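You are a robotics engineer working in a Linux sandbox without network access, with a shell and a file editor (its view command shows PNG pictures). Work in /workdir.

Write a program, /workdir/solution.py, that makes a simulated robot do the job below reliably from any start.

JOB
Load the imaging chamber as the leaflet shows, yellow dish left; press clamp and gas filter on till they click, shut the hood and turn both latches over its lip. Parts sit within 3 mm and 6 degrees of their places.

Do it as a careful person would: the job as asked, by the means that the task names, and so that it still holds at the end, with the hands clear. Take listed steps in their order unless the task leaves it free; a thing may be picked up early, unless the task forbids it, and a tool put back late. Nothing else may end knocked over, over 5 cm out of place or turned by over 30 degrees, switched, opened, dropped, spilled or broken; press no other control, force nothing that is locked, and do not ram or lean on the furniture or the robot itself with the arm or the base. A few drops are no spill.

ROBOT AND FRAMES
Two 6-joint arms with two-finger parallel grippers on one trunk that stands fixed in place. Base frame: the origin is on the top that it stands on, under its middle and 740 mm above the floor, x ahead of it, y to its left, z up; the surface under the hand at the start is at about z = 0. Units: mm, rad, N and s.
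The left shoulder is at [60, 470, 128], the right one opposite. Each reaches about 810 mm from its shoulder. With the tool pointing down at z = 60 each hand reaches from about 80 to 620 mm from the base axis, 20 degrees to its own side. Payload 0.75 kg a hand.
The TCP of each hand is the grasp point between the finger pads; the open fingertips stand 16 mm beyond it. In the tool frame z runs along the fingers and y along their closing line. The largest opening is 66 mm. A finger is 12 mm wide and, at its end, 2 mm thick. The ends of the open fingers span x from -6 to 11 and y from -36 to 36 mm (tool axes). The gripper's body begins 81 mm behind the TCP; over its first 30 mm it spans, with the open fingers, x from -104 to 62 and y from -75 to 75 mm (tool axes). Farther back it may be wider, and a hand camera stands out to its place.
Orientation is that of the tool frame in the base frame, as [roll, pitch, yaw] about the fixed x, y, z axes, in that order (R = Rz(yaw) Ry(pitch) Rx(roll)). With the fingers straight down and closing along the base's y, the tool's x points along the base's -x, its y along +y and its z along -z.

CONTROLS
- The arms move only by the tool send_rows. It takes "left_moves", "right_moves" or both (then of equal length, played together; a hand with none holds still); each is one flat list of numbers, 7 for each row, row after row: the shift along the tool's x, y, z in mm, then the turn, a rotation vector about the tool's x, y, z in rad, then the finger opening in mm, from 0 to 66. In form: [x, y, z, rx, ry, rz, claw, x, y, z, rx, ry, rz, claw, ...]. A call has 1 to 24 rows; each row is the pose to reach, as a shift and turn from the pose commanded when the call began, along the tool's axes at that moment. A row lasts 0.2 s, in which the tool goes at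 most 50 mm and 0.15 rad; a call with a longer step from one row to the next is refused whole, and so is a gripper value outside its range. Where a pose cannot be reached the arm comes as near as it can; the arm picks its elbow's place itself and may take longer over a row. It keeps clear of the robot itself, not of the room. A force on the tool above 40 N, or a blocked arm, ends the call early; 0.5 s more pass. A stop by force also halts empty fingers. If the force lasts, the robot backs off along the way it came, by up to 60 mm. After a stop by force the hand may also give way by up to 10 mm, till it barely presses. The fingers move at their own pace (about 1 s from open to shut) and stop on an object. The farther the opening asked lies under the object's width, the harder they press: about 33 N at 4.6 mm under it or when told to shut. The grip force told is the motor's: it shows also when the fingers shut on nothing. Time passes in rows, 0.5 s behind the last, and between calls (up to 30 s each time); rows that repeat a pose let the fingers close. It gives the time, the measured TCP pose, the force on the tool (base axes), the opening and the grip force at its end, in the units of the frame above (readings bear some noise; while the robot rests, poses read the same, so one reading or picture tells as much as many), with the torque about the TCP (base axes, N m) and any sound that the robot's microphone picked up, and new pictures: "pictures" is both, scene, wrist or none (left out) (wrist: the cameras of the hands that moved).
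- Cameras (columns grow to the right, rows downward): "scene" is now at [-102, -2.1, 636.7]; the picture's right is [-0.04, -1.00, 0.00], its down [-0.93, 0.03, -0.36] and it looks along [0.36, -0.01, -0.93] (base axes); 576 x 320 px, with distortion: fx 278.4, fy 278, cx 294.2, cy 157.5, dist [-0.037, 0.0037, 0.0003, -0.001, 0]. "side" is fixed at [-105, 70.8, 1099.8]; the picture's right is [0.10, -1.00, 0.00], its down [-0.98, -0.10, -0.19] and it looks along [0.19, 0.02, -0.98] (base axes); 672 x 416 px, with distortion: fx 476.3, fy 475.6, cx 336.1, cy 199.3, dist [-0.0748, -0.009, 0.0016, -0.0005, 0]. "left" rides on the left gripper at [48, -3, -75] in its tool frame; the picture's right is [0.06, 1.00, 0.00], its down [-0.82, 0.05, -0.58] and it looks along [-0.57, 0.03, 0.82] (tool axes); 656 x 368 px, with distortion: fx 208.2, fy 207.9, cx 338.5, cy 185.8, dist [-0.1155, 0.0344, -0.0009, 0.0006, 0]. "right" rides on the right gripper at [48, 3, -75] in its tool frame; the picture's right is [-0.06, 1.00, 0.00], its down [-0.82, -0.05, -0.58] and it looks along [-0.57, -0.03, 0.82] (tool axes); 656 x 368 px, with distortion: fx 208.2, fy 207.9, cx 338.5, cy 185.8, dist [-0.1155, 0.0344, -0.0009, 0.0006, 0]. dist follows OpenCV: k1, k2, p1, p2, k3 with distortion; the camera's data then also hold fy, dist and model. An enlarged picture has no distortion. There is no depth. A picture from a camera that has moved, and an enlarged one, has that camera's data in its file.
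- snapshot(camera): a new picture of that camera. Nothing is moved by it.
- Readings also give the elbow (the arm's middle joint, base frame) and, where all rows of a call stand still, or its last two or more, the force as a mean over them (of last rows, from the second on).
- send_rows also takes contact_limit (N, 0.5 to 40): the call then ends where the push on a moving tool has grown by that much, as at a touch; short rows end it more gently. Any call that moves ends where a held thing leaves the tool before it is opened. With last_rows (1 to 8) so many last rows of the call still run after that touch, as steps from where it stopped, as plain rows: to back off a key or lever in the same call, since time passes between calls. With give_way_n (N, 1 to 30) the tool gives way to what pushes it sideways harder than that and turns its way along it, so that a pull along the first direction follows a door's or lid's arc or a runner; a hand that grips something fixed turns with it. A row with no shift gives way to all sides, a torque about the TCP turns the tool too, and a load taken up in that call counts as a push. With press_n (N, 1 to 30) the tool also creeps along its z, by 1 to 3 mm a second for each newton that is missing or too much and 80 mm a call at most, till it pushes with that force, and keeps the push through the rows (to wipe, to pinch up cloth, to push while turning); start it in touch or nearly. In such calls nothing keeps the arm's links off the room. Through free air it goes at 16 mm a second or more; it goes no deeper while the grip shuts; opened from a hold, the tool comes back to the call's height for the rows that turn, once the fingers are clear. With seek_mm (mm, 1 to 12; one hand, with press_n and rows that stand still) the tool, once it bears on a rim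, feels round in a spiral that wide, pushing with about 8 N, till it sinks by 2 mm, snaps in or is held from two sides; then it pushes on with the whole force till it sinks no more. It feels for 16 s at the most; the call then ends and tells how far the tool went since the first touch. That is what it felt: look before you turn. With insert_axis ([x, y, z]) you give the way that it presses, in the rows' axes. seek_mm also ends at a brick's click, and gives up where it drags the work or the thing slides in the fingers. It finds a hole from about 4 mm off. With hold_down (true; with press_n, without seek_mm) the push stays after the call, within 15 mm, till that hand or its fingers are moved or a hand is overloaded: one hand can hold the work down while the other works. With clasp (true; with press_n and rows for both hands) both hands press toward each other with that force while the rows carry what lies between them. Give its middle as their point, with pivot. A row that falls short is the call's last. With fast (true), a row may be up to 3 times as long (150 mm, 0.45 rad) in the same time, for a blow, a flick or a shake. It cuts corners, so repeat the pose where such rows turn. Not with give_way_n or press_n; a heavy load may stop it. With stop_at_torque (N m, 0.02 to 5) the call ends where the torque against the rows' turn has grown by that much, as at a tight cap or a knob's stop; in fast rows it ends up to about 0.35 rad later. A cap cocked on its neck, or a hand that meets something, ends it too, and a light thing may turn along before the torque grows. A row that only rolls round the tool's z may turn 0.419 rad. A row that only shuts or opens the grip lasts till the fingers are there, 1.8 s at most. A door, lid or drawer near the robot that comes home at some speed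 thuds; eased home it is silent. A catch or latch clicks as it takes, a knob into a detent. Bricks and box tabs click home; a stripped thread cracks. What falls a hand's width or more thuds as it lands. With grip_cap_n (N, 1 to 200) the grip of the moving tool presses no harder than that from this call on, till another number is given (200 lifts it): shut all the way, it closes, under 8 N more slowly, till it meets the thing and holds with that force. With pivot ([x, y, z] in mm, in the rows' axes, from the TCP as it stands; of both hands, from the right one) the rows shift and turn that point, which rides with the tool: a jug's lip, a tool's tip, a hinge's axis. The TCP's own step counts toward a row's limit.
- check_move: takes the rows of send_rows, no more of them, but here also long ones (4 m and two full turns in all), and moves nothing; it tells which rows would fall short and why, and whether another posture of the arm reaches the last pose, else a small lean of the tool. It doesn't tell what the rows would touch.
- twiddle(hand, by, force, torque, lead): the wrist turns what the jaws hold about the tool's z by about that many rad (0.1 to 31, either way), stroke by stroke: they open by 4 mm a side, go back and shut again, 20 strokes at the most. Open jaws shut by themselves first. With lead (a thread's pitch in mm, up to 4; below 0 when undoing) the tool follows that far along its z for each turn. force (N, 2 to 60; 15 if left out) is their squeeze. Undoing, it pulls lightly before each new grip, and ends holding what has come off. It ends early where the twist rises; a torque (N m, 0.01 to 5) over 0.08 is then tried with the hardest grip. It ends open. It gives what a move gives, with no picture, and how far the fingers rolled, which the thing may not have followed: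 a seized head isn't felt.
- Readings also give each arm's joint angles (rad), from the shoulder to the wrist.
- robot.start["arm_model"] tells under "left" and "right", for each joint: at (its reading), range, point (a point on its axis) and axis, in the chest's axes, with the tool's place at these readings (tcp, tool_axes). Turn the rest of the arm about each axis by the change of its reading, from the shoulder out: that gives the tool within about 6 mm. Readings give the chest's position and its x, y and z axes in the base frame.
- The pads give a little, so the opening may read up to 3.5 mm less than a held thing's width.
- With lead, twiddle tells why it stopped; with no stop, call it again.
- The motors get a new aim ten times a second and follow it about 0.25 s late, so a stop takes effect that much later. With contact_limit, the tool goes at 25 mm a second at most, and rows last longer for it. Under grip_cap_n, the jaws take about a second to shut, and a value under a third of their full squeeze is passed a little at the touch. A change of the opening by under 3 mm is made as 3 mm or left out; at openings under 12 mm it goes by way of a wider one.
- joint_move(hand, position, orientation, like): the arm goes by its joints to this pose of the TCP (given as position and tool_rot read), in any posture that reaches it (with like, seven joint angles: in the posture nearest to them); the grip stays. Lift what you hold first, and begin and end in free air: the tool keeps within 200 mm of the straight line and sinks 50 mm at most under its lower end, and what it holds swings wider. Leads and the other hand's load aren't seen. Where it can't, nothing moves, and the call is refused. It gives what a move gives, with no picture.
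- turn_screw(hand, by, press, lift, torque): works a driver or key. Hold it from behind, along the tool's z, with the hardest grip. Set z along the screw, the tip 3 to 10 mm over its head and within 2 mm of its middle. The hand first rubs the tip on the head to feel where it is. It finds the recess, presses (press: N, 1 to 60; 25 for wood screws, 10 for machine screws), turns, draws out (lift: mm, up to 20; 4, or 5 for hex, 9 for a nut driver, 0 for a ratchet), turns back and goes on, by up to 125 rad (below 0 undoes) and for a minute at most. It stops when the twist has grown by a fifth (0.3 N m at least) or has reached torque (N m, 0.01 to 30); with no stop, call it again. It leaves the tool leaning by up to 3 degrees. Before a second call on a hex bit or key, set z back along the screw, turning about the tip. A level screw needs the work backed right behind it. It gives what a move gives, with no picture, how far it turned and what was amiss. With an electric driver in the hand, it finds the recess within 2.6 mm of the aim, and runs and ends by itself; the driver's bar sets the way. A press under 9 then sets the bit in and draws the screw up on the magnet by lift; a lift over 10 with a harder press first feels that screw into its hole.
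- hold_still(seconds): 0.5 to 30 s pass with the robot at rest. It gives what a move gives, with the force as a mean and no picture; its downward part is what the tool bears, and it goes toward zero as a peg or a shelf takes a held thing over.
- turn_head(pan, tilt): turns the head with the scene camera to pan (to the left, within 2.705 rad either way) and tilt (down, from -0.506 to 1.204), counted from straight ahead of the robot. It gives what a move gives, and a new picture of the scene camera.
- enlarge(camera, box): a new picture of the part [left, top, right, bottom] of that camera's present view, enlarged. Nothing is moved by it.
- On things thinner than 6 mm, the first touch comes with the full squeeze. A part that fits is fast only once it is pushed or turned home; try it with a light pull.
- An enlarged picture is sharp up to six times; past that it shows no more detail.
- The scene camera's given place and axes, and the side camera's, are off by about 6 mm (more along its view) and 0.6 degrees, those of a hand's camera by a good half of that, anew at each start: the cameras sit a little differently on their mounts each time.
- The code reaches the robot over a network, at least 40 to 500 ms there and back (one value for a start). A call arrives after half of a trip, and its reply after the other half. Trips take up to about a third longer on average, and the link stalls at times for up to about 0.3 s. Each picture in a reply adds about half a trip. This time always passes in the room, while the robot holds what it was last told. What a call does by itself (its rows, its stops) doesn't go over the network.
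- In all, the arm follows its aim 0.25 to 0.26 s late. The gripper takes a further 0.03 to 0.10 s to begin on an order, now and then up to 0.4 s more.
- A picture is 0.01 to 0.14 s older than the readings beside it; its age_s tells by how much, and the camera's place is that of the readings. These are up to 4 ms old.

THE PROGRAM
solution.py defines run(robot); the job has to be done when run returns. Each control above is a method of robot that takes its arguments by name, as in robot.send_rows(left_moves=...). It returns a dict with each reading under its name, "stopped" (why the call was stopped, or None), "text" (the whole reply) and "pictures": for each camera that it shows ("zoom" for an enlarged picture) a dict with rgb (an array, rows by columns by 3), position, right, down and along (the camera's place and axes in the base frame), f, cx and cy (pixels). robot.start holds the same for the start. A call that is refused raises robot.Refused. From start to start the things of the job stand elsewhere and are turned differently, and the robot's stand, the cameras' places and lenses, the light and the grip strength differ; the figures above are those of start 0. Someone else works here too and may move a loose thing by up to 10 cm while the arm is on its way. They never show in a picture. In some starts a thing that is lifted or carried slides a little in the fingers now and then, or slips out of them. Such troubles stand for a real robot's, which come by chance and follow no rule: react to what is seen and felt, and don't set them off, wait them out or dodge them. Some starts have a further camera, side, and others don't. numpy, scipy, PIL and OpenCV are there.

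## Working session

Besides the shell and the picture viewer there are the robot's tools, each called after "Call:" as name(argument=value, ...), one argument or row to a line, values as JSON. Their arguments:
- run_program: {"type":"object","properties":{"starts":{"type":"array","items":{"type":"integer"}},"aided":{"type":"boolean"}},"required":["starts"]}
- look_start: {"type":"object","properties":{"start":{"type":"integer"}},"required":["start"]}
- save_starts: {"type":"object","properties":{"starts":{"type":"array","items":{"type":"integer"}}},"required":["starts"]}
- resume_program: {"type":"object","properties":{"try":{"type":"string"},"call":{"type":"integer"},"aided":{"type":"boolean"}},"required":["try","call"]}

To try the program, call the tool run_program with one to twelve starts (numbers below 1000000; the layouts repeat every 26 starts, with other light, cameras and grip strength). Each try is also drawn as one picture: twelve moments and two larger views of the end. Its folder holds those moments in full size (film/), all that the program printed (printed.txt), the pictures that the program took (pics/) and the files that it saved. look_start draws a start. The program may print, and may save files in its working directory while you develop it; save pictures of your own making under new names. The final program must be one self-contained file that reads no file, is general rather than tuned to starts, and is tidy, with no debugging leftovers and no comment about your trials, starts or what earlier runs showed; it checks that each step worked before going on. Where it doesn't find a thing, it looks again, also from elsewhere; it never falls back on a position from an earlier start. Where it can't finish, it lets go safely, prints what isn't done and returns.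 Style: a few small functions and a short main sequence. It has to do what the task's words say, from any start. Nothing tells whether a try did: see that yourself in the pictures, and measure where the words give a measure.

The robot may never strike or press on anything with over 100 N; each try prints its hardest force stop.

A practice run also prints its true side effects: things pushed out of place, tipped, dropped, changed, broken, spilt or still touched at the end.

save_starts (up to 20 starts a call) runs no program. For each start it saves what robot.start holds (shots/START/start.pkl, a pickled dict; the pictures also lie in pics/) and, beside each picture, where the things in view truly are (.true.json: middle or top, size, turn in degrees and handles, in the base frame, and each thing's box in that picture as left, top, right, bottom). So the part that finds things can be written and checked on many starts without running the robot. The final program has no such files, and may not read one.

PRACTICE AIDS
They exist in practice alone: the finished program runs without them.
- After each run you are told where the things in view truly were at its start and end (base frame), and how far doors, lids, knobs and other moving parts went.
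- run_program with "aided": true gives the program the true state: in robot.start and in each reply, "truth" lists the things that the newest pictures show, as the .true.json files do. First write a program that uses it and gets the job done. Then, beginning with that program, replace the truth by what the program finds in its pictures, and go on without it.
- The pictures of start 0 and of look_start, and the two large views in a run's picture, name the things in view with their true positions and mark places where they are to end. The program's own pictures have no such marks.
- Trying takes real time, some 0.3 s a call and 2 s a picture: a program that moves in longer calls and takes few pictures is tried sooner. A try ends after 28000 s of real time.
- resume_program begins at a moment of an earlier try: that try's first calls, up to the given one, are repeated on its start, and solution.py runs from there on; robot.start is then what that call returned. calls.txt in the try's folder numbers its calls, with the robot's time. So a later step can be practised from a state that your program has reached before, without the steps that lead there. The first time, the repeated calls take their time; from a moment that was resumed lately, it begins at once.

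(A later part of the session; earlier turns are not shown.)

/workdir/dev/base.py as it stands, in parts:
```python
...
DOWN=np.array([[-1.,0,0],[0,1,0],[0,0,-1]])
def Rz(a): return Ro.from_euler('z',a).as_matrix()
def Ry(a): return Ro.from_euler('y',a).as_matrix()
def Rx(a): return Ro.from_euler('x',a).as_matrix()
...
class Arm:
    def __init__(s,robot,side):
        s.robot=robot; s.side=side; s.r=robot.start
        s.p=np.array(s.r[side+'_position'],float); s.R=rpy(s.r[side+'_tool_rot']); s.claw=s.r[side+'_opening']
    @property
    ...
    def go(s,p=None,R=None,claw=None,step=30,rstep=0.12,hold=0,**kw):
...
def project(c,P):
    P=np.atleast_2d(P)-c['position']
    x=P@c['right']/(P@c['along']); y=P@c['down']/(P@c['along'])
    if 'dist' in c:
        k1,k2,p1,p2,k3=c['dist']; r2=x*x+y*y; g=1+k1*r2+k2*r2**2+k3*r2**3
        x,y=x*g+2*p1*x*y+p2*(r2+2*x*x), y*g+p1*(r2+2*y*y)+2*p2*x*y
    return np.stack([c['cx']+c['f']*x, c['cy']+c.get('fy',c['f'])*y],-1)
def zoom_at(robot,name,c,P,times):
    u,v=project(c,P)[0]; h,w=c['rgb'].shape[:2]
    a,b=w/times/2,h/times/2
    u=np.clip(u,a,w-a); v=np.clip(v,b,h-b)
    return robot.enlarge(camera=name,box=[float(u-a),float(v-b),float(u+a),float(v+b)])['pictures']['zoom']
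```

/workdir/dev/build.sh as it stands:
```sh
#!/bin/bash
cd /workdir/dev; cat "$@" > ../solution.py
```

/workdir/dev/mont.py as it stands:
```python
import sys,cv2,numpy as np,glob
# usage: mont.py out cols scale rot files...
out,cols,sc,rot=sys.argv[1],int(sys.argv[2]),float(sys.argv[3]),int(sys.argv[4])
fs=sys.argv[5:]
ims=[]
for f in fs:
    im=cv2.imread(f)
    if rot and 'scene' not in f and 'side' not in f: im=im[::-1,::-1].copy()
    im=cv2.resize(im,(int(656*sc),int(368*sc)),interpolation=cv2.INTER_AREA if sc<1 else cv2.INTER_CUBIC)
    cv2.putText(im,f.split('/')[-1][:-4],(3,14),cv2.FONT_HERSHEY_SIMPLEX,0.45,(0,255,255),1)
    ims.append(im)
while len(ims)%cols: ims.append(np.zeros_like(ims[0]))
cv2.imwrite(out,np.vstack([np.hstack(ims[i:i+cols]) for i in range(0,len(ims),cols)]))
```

View /workdir/pics/m.png

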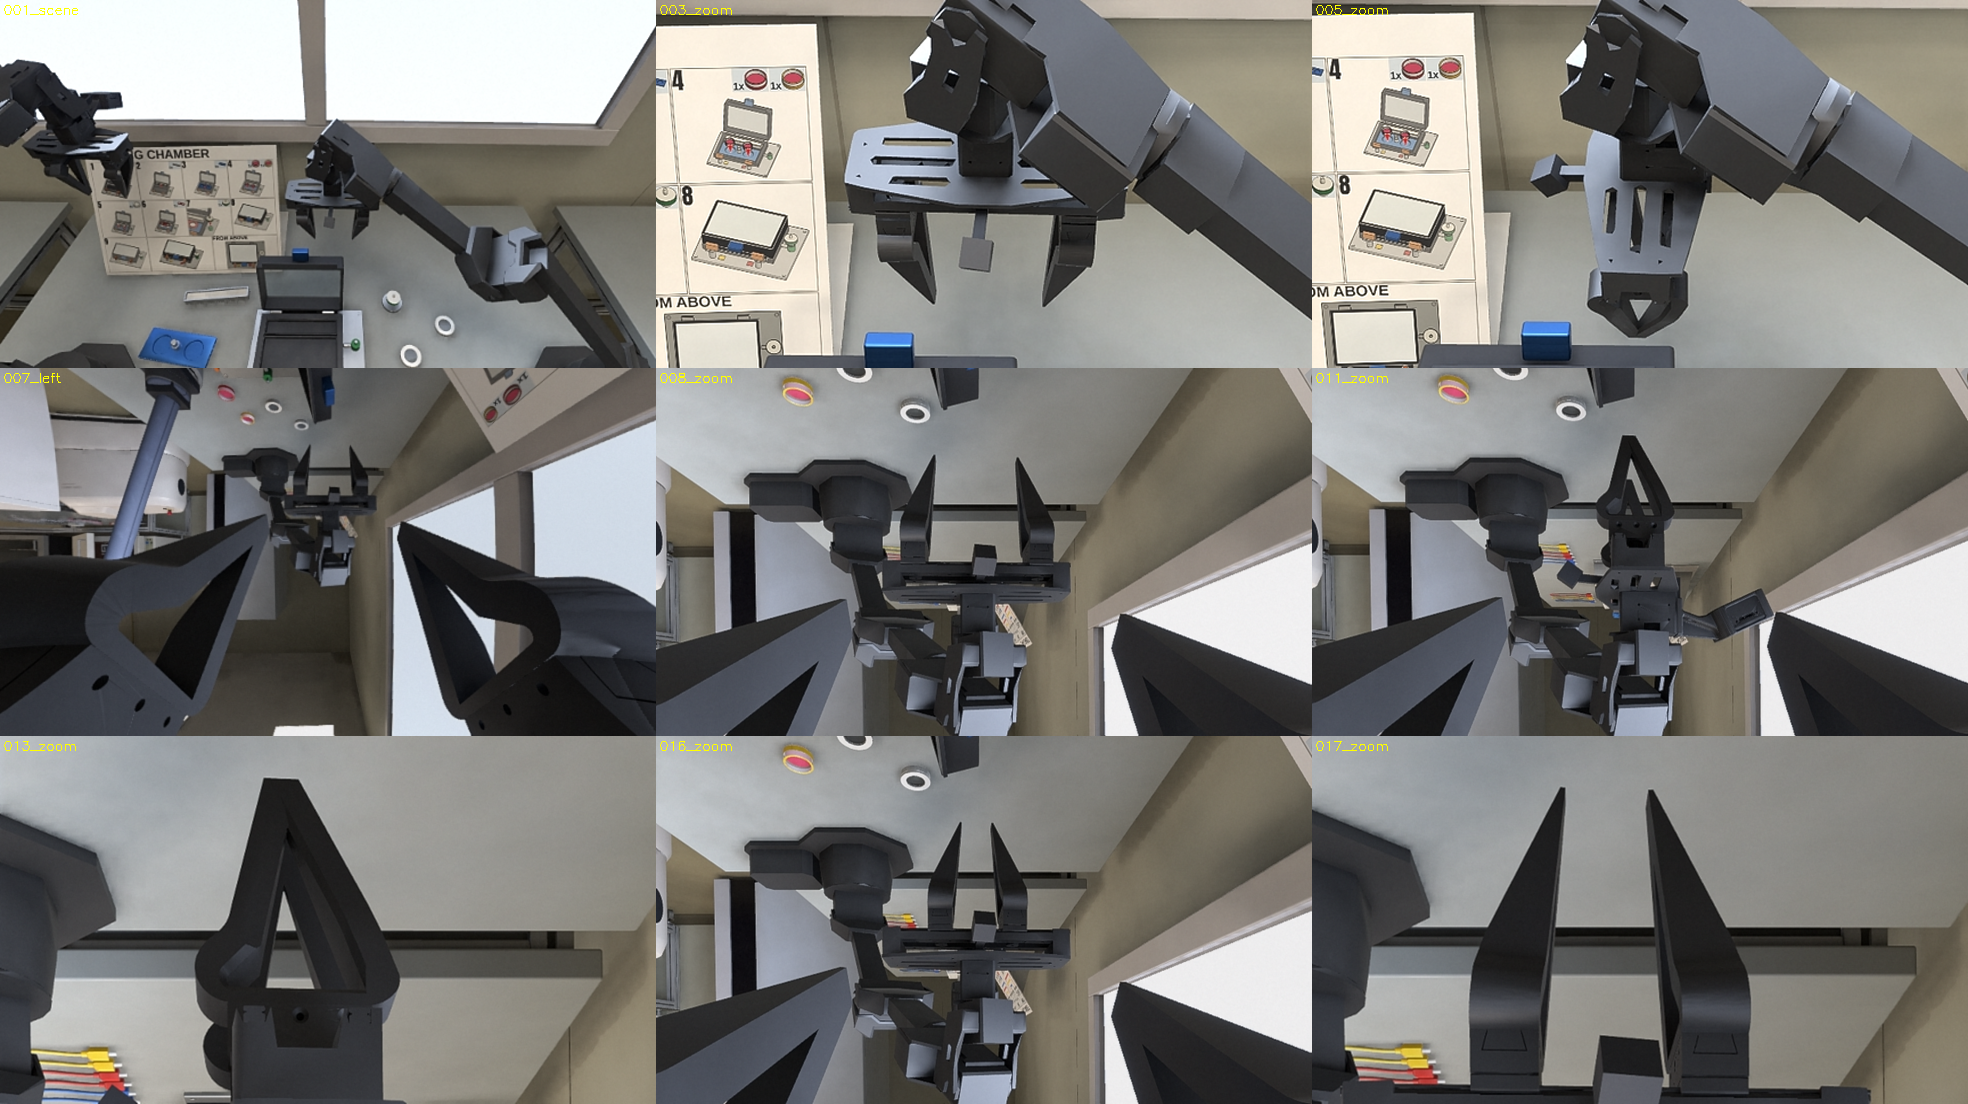

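```bash
cd /workdir/dev; cat > e1.py <<'EOF'
def run(robot):
    L=Arm(robot,'left'); R=Arm(robot,'right')
    def view(A,p,yaw,tilt,targets):
        Q=Rz(yaw)@Ry(-tilt)@DOWN
        A.go([A.p[0],A.p[1],max(A.p[2],150)])
        A.go([p[0],p[1],max(p[2],150)],Q)
        r=A.go(p,Q,pictures='wrist',hold=2); c=r['pictures'][A.side]
        print(A.side,p,A.pos,r[A.side+'_joint angles'])
        for P,z in targets: zoom_at(robot,A.side,c,P,z)
    R.go([288,-150,220])
    view(R,[150,-80,60],np.pi/2,0.85,[([160,-28,20],5),([87,15,30],5),([228,0,25],5),([260,0,120],3)])
    view(R,[200,-170,50],0.6,0.85,[([260,-126,20],6)])
    view(R,[130,-230,50],1.4,0.85,[([148,-149,5],6)])
    view(R,[120,-240,50],2.4,0.85,[([65,-191,5],6)])
    R.go([200,-300,200],DOWN)
    L.go([200,330,250])
    view(L,[150,220,80],-np.pi/2,0.7,[([160,70,10],2),([200,70,10],5),([120,70,10],5),([87,125,30],5),([260,150,120],3)])
    view(L,[230,330,70],-np.pi,0.0,[([160,316,10],2)])
    view(L,[100,300,55],0.2,0.7,[([160,316,20],4),([270,264,10],4)])
    view(L,[60,240,55],2.4,0.7,[([10,288,8],3)])
EOF
./build.sh base.py e1.py
```

```text
(no output)
```

Call:
run_program(
  starts=[0],
  aided=true,
)

```text
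start 0: the program ran to its end; ended at 68 s after 44 calls; force stops 0; side effects: none; picture: runs/008_start0/film.png
truly, at the start (base frame, mm): wick trough middle [270.0, 264.0, 10.0], turned -84.0 degrees; dish carrier middle [160.0, 316.0, 17.0], turned -97.0 degrees; imaging dish middle [65.0, -191.0, 7.0], turned -87.0 degrees; dish cover middle [148.0, -149.0, 5.0], turned -57.0 degrees; imaging dish middle [51.0, -98.0, 7.0], turned -87.0 degrees; dish cover middle [208.0, -230.0, 5.0], turned -61.0 degrees; dish clamp middle [10.0, 288.0, 8.0], turned -57.0 degrees; gas filter middle [260.0, -126.0, 24.0], turned -76.0 degrees; chamber hood middle [266.0, 70.0, 85.0], turned to 105.0 degrees (shut 0.0, open 105.0); leaflet middle [423.0, 340.0, 133.0], turned -88.0 degrees; filter peg middle [260.0, -126.0, 7.0], turned -76.0 degrees; right hood latch middle [87.0, 14.0, 38.0], turned to 0.0 degrees (shut 90.0, open 0.0); left hood latch middle [87.0, 126.0, 38.0], turned to 0.0 degrees (shut 90.0, open 0.0)
truly, at the end (base frame, mm): wick trough middle [270.0, 264.0, 10.0], turned -84.0 degrees; dish carrier middle [160.0, 316.0, 17.0], turned -97.0 degrees; imaging dish middle [65.0, -191.0, 7.0], turned -87.0 degrees; dish cover middle [148.0, -149.0, 5.0], turned -57.0 degrees; imaging dish middle [51.0, -98.0, 7.0], turned -87.0 degrees; dish cover middle [208.0, -230.0, 5.0], turned -61.0 degrees; dish clamp middle [10.0, 288.0, 8.0], turned -57.0 degrees; gas filter middle [260.0, -126.0, 24.0], turned -76.0 degrees; leaflet middle [423.0, 340.0, 133.0], turned -88.0 degrees; chamber hood middle [266.0, 70.0, 85.0], turned to 105.0 degrees (shut 0.0, open 105.0); left hood latch middle [87.0, 126.0, 38.0], turned to 0.0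 degrees (shut 90.0, open 0.0); filter peg middle [260.0, -126.0, 7.0], turned -76.0 degrees; right hood latch middle [87.0, 14.0, 38.0], turned to 0.0 degrees (shut 90.0, open 0.0)
truly, parts that move: chamber hood turns from 0 (shut) to 105 (open) degrees: 105 at the start, 105 to 105 on the way, 105 at the end; right hood latch turns from 90 (shut) to 0 (open) degrees: 0 at the start, 0 to 0 on the way, 0 at the end; left hood latch turns from 90 (shut) to 0 (open) degrees: 0 at the start, 0 to 0 on the way, 0 at the end
right [150, -80, 60] [152.  -77.5  64.9] [1.213, 0.024, 0.0, 2.431, 2.075, 0.298, -2.342]
right [200, -170, 50] [ 201.5 -168.8   55.6] [1.499, -0.051, 0.0, 2.587, -1.613, 0.641, 2.313]
right [130, -230, 50] [ 132.7 -229.    54.2] [1.108, -0.452, 0.0, 2.955, 2.335, 0.298, -2.553]
right [120, -240, 50] [ 121.1 -238.6   52.8] [0.646, -0.056, 0.0, 2.592, 0.995, 1.082, -2.48]
left [150, 220, 80] [152.  219.3  81.7] [0.929, -0.466, 0.0, 2.717, 0.969, 0.485, -1.442]
left [230, 330, 70] [232.1 328.4  73.6] [0.691, -0.304, 0.0, 2.433, -0.005, 1.007, -2.442]
left [100, 300, 55] [207.4 285.   70.1] [1.19, -0.077, 0.0, 2.293, -0.374, 1.215, -3.037]
left [60, 240, 55] [258.1 253.7 105.4] [0.321, -0.176, 0.0, 2.431, 0.977, 1.035, -2.794]
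```

```bash
cd /workdir; ls runs/008_start0/pics/*.png; python3 dev/mont.py pics/m.png 3 1 1 $(ls runs/008_start0/pics/*zoom.png | head -12)
```

```text
runs/008_start0/pics/000_left.png
runs/008_start0/pics/000_right.png
runs/008_start0/pics/000_scene.png
runs/008_start0/pics/000_side.png
runs/008_start0/pics/005_right.png
runs/008_start0/pics/006_zoom.png
runs/008_start0/pics/007_zoom.png
runs/008_start0/pics/008_zoom.png
runs/008_start0/pics/009_zoom.png
runs/008_start0/pics/013_right.png
runs/008_start0/pics/014_zoom.png
runs/008_start0/pics/018_right.png
runs/008_start0/pics/019_zoom.png
runs/008_start0/pics/023_right.png
runs/008_start0/pics/024_zoom.png
runs/008_start0/pics/031_left.png
runs/008_start0/pics/032_zoom.png
runs/008_start0/pics/033_zoom.png
runs/008_start0/pics/034_zoom.png
runs/008_start0/pics/035_zoom.png
runs/008_start0/pics/036_zoom.png
runs/008_start0/pics/040_left.png
runs/008_start0/pics/041_zoom.png
runs/008_start0/pics/046_left.png
runs/008_start0/pics/047_zoom.png
runs/008_start0/pics/048_zoom.png
runs/008_start0/pics/052_left.png
runs/008_start0/pics/054_zoom.png
```

View /workdir/pics/m.png

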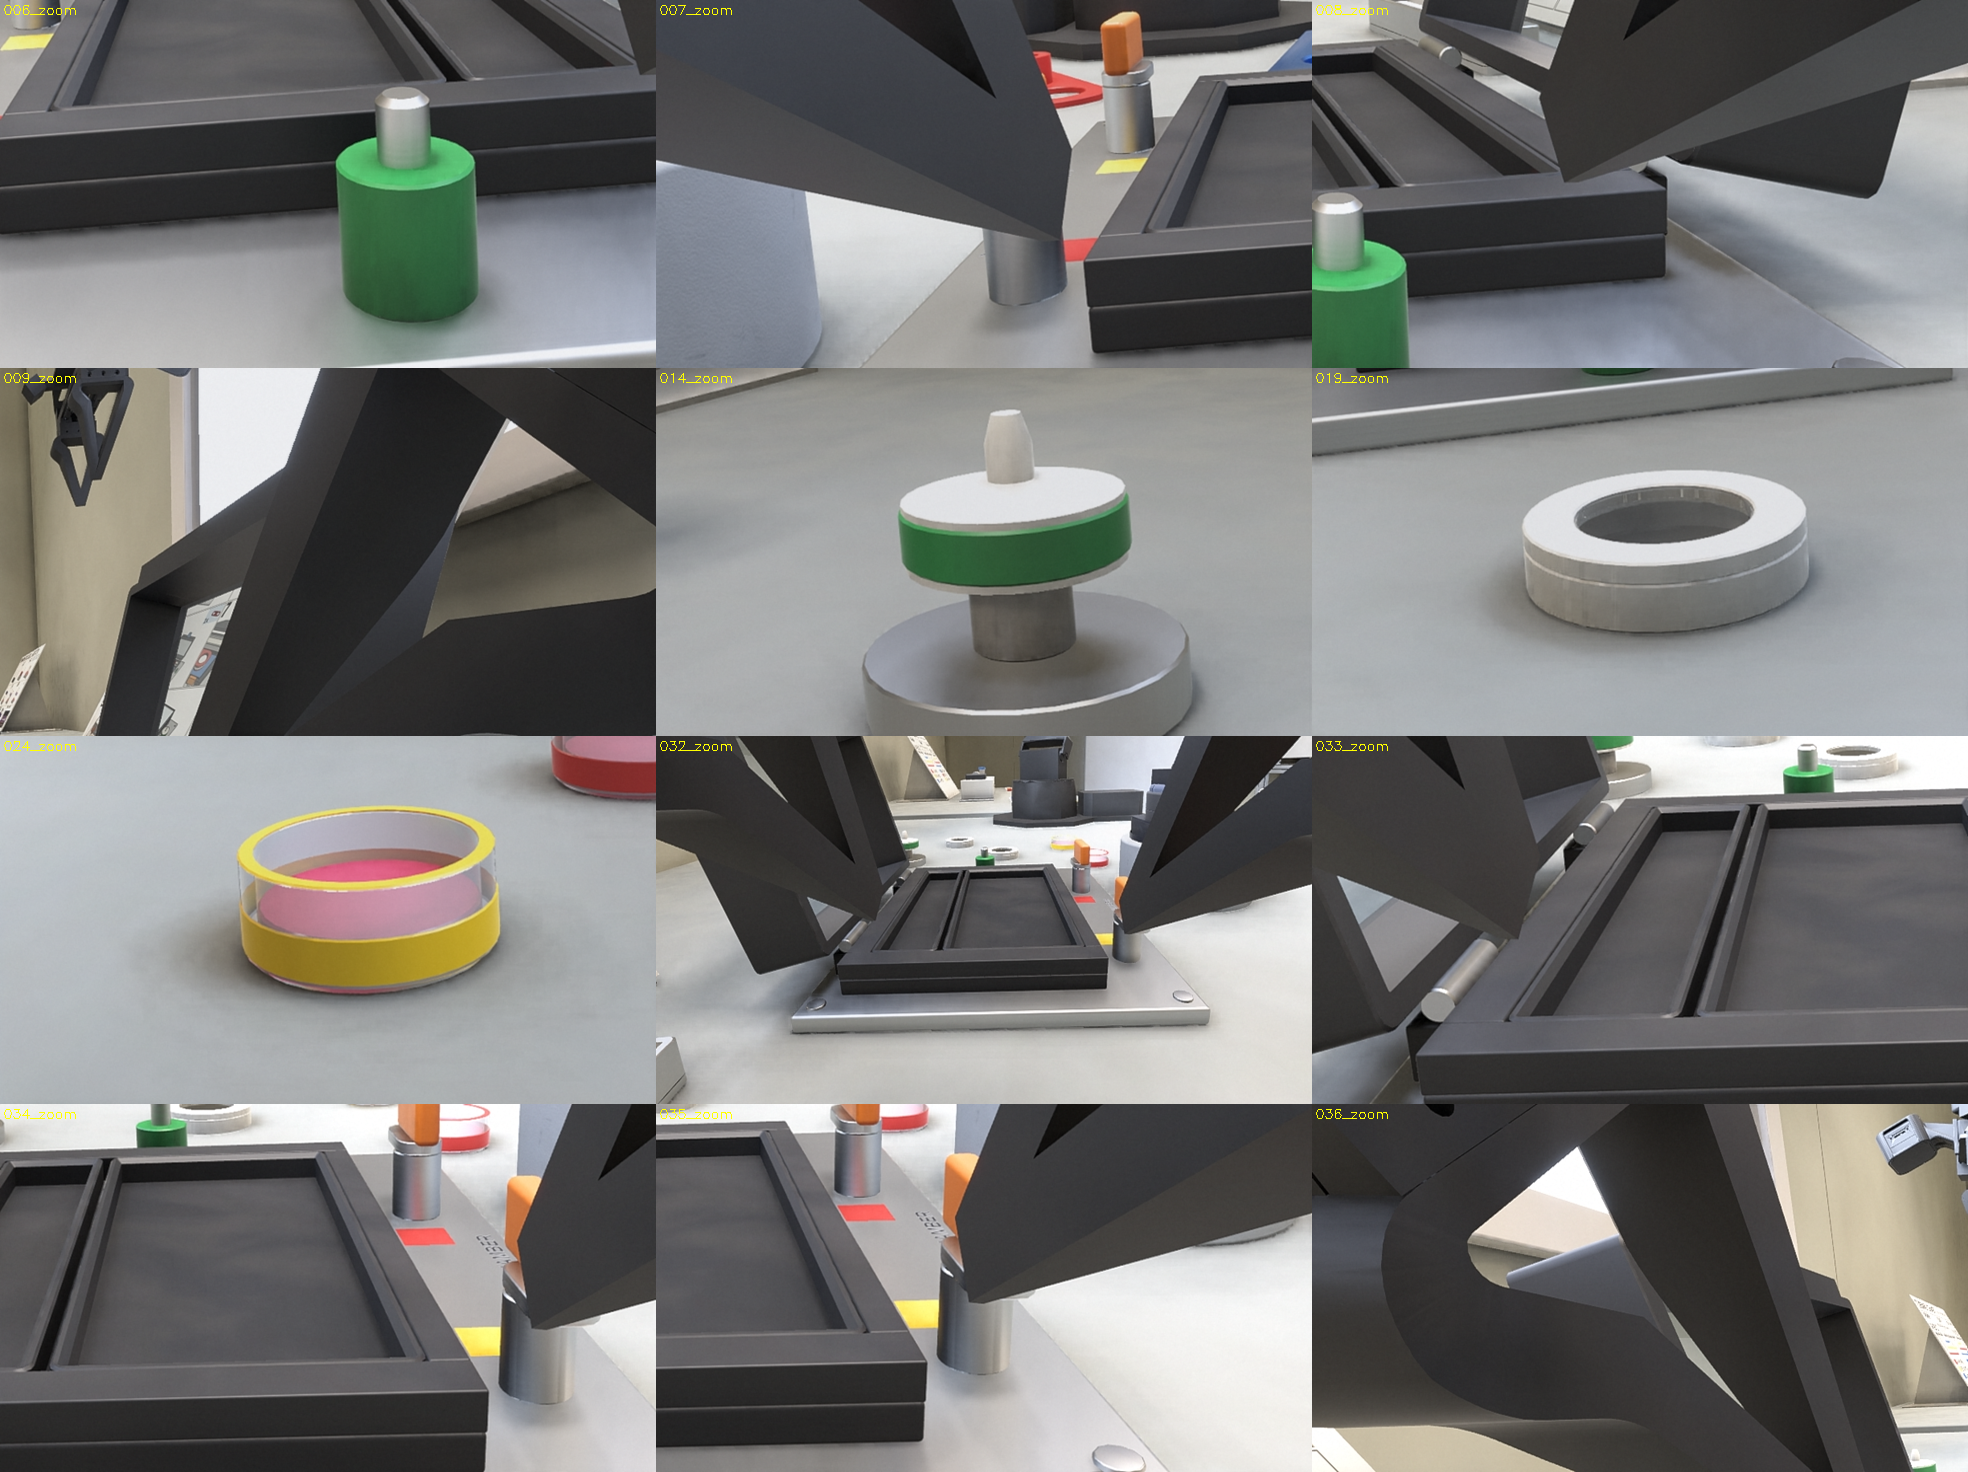

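```bash
cd /workdir/dev; cat > tools.py <<'EOF'
import json,cv2,numpy as np,glob,os
exec(open('/workdir/dev/base.py').read())
def load(path):
    path=path.replace('.png','').replace('.json','')
    c=json.load(open(path+'.json'))
    for k in ('position','right','down','along','dist'):
        if k in c: c[k]=np.array(c[k],float)
    c['rgb']=cv2.imread(path+'.png')[:,:,::-1].copy()
    return c
def ray(c,uv):
    uv=np.atleast_2d(np.array(uv,float))
    xy=np.stack([(uv[:,0]-c['cx'])/c['f'],(uv[:,1]-c['cy'])/c.get('fy',c['f'])],-1)
    if 'dist' in c:
        xy=cv2.undistortPoints(xy[:,None,:],np.eye(3),c['dist'])[:,0]
    return xy[:,:1]*c['right']+xy[:,1:]*c['down']+c['along']
def hit(c,uv,z):
    d=ray(c,uv); return c['position']+d*((z-c['position'][2])/d[:,2:])
def ortho(c,x0,x1,y0,y1,z,s):
    X,Y=np.meshgrid(np.arange(x1,x0,-1/s),np.arange(y1,y0,-1/s),indexing='ij')
    uv=project(c,np.stack([X.ravel(),Y.ravel(),np.full(X.size,z)],-1)).reshape(*X.shape,2).astype(np.float32)
    return cv2.remap(c['rgb'],uv[...,0],uv[...,1],cv2.INTER_CUBIC)
EOF
cat > m1.py <<'EOF'
from tools import *
c=load('../runs/006_start0/pics/001_zoom')
s=576/656
def h(u,v,z,c=c,ox=0,oy=0): return hit(c,[(u-ox)*s,(v-oy)*320/368],z)[0]
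print('plate',h(207,100,6),h(505,94,6),h(517,316,6),h(192,324,6))
print('body',h(218,108,22),h(450,104,22),h(454,257,22),h(210,264,22))
print('yellow',h(286,292,6),'red',h(383,290,6),'port',h(488,173,32),'latches',h(246,279,46),h(412,275,46))
print('dish red',h(579,335,14),'cover',h(635,201,10),'filter',h(598,47,40))
c=load('../runs/006_start0/pics/003_zoom')
print('slot',h(1452,141,22,c,1312),h(1852,130,22,c,1312),h(1853,205,22,c,1312),h(1448,216,22,c,1312))
print('pocket',h(1447,226,22,c,1312),h(1853,215,22,c,1312))
c=load('../runs/006_start0/pics/002_zoom')
print('pocket',h(782,160,22,c,656),h(1203,148,22,c,656))
c=load('../runs/006_start0/pics/007_zoom')
print('carrier',h(201,854,8,c,0,736),h(569,889,8,c,0,736),h(534,1040,8,c,0,736),h(153,1000,8,c,0,736),'wells',h(272,937,8,c,0,736),h(451,955,8,c,0,736),h(399,958,8,c,0,736),h(503,950,8,c,0,736),'post',h(330,917,34,c,0,736))
EOF
python3 m1.py
```

```text
plate [232.95 162.58   6.  ] [229.74 -61.41   6.  ] [ 59.8  -59.34   6.  ] [ 62.42 163.66   6.  ]
body [217.66 150.03  22.  ] [214.68 -19.25  22.  ] [ 98.35 -17.38  22.  ] [ 99.5  149.64  22.  ]
yellow [82.59 99.8   6.  ] red [81.55 32.49  6.  ] port [155.19 -43.37  32.  ] latches [ 80.57 119.66  46.  ] [79.29 11.19 46.  ]
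dish red [ 43.23 -99.51  14.  ] cover [ 139.15 -148.81   10.  ] filter [ 247.35 -128.1    40.  ]
slot [203.96 136.7   22.  ] [203.03  -7.68  22.  ] [173.64  -7.04  22.  ] [174.68 136.86  22.  ]
pocket [170.85 137.05  22.  ] [169.79  -6.91  22.  ]
pocket [106.94 137.7   22.  ] [105.94  -5.96  22.  ]
carrier [192.  372.5   8. ] [173.   234.91   8.  ] [115.35 241.92   8.  ] [135.42 380.3    8.  ] wells [158.1  341.22   8.  ] [148.73 275.27   8.  ] [148.26 293.97   8.  ] [149.97 256.62   8.  ] post [154.11 307.84  34.  ]
```

```bash
cd /workdir; python3 dev/mont.py pics/m.png 2 1.4 1 runs/008_start0/pics/{040_left,041_zoom,047_zoom,048_zoom,031_left,005_right}.png
```

```text
(no output)
```

View /workdir/pics/m.png

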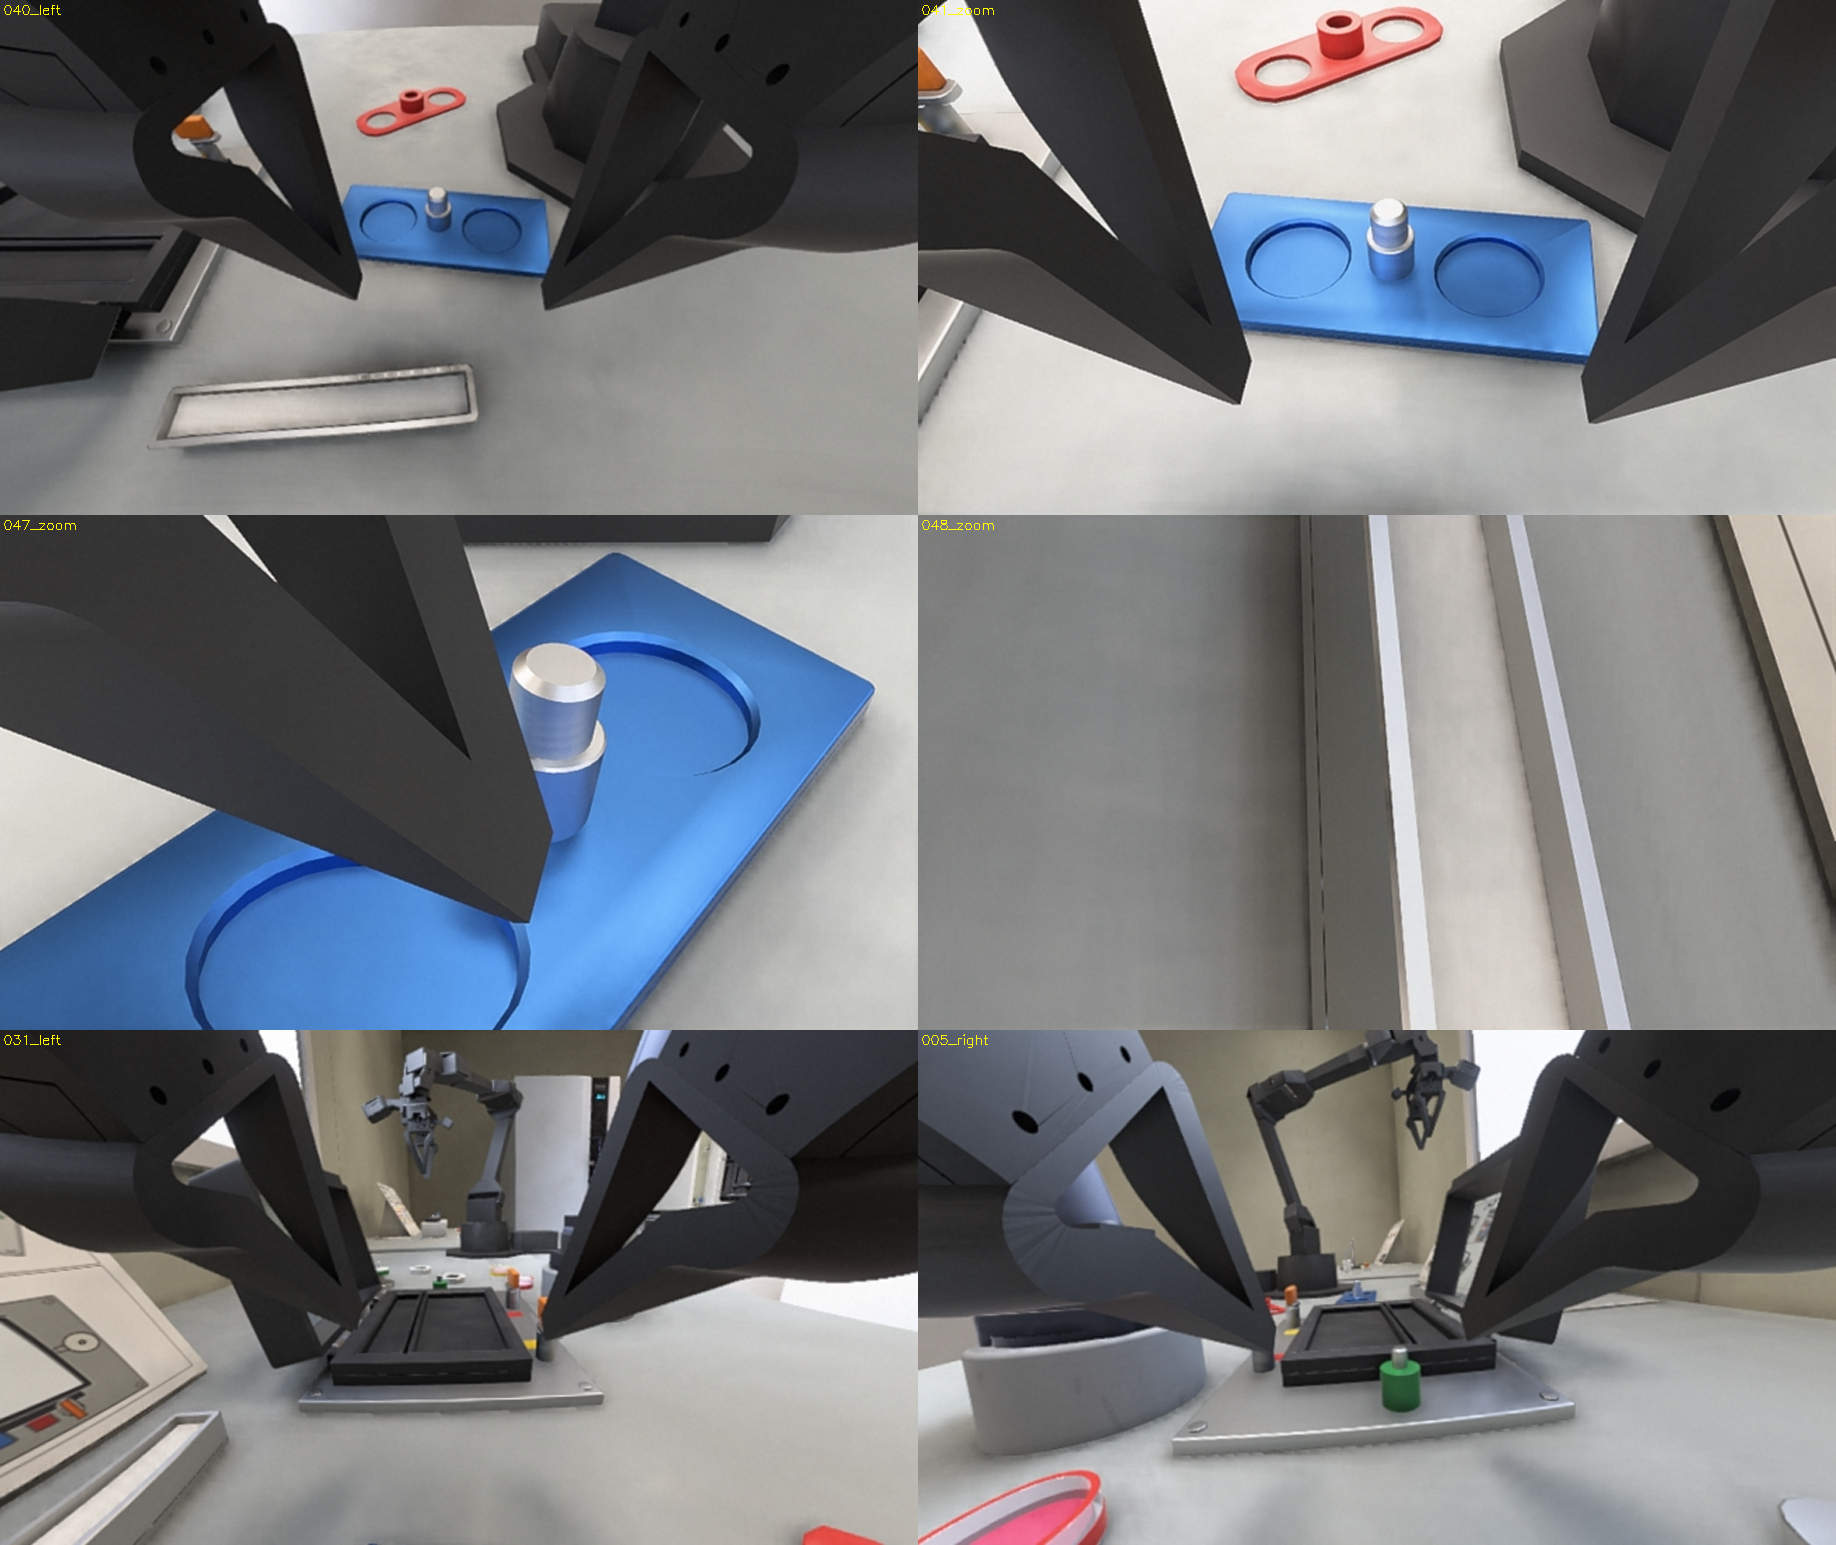

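```bash
cd /workdir/dev; cat >> base.py <<'EOF'
LOG=[]
def slim(r):
    return {k:v for k,v in r.items() if k!='text'}
def dump(name='log.pkl'):
    pickle.dump(LOG,open(name,'wb'))
EOF
cat > e1.py <<'EOF'
def run(robot):
    L=Arm(robot,'left'); R=Arm(robot,'right')
    T={t['name']:t for t in robot.start['truth']}
    pv=T['chamber hood']['pivot']; O=np.array([pv[0]-83,pv[1],0.])
    LOG.append(slim(robot.start))
    def view(A,p,yaw,tilt=0,roll=0):
        Q=Rz(yaw)@Ry(-tilt)@Rx(roll)@DOWN
        r=A.go(O+p,Q,pictures='wrist',hold=3); c=r['pictures'][A.side]
        d=slim(r); d['side']=A.side; d['cmd']=(A.p.copy(),A.R.copy())
        d['zooms']=[robot.enlarge(camera=A.side,box=b)['pictures']['zoom'] for b in ([160,0,500,190],)]
        LOG.append(d)
        print(A.side,O+p,A.pos,r[A.side+'_joint angles'],r[A.side+'_wrist_force'])
    h=np.pi/2
    R.go([250,-200,200]); L.go([200,300,260])
    R.go([150,-150,150],Rz(h)@DOWN)
    view(R,[0,-100,110],h,0.3)
    view(R,[0,-40,110],h,0.3)
    view(R,[0,-20,60],h,0.3)
    view(R,[0,30,60],h,0.3)
    view(R,[0,-60,60],h,0.0)
    view(R,[0,-60,110],h,0.0)
    view(R,[-20,-100,100],h-0.6,0.2)
    view(R,[-20,-100,100],h+0.4,0.2)
    view(R,[0,-170,100],h,0.5)
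    view(R,[100,-250,100],h+0.4,0.4)
    view(R,[-60,-250,100],h-0.3,0.4)
    R.go([250,-250,200])
    L.go([150,250,200],Rz(-h)@DOWN)
    view(L,[0,100,130],-h,0.2)
    view(L,[0,40,130],-h,0.1)
    view(L,[0,0,60],-h,0.0)
    view(L,[0,50,60],-h,0.0)
    view(L,[-20,0,120],-h+0.7,0.1)
    view(L,[-20,0,120],0,0.15)
    view(L,[-10,0,70],0,0.15)
    view(L,[-10,100,100],-h+0.5,0.2)
    view(L,[0,170,100],-h,0.5)
    view(L,[60,200,120],-h-0.3,0.4)
    view(L,[-80,200,100],-h+0.4,0.4)
    dump()
EOF
./build.sh base.py e1.py
```

```text
(no output)
```

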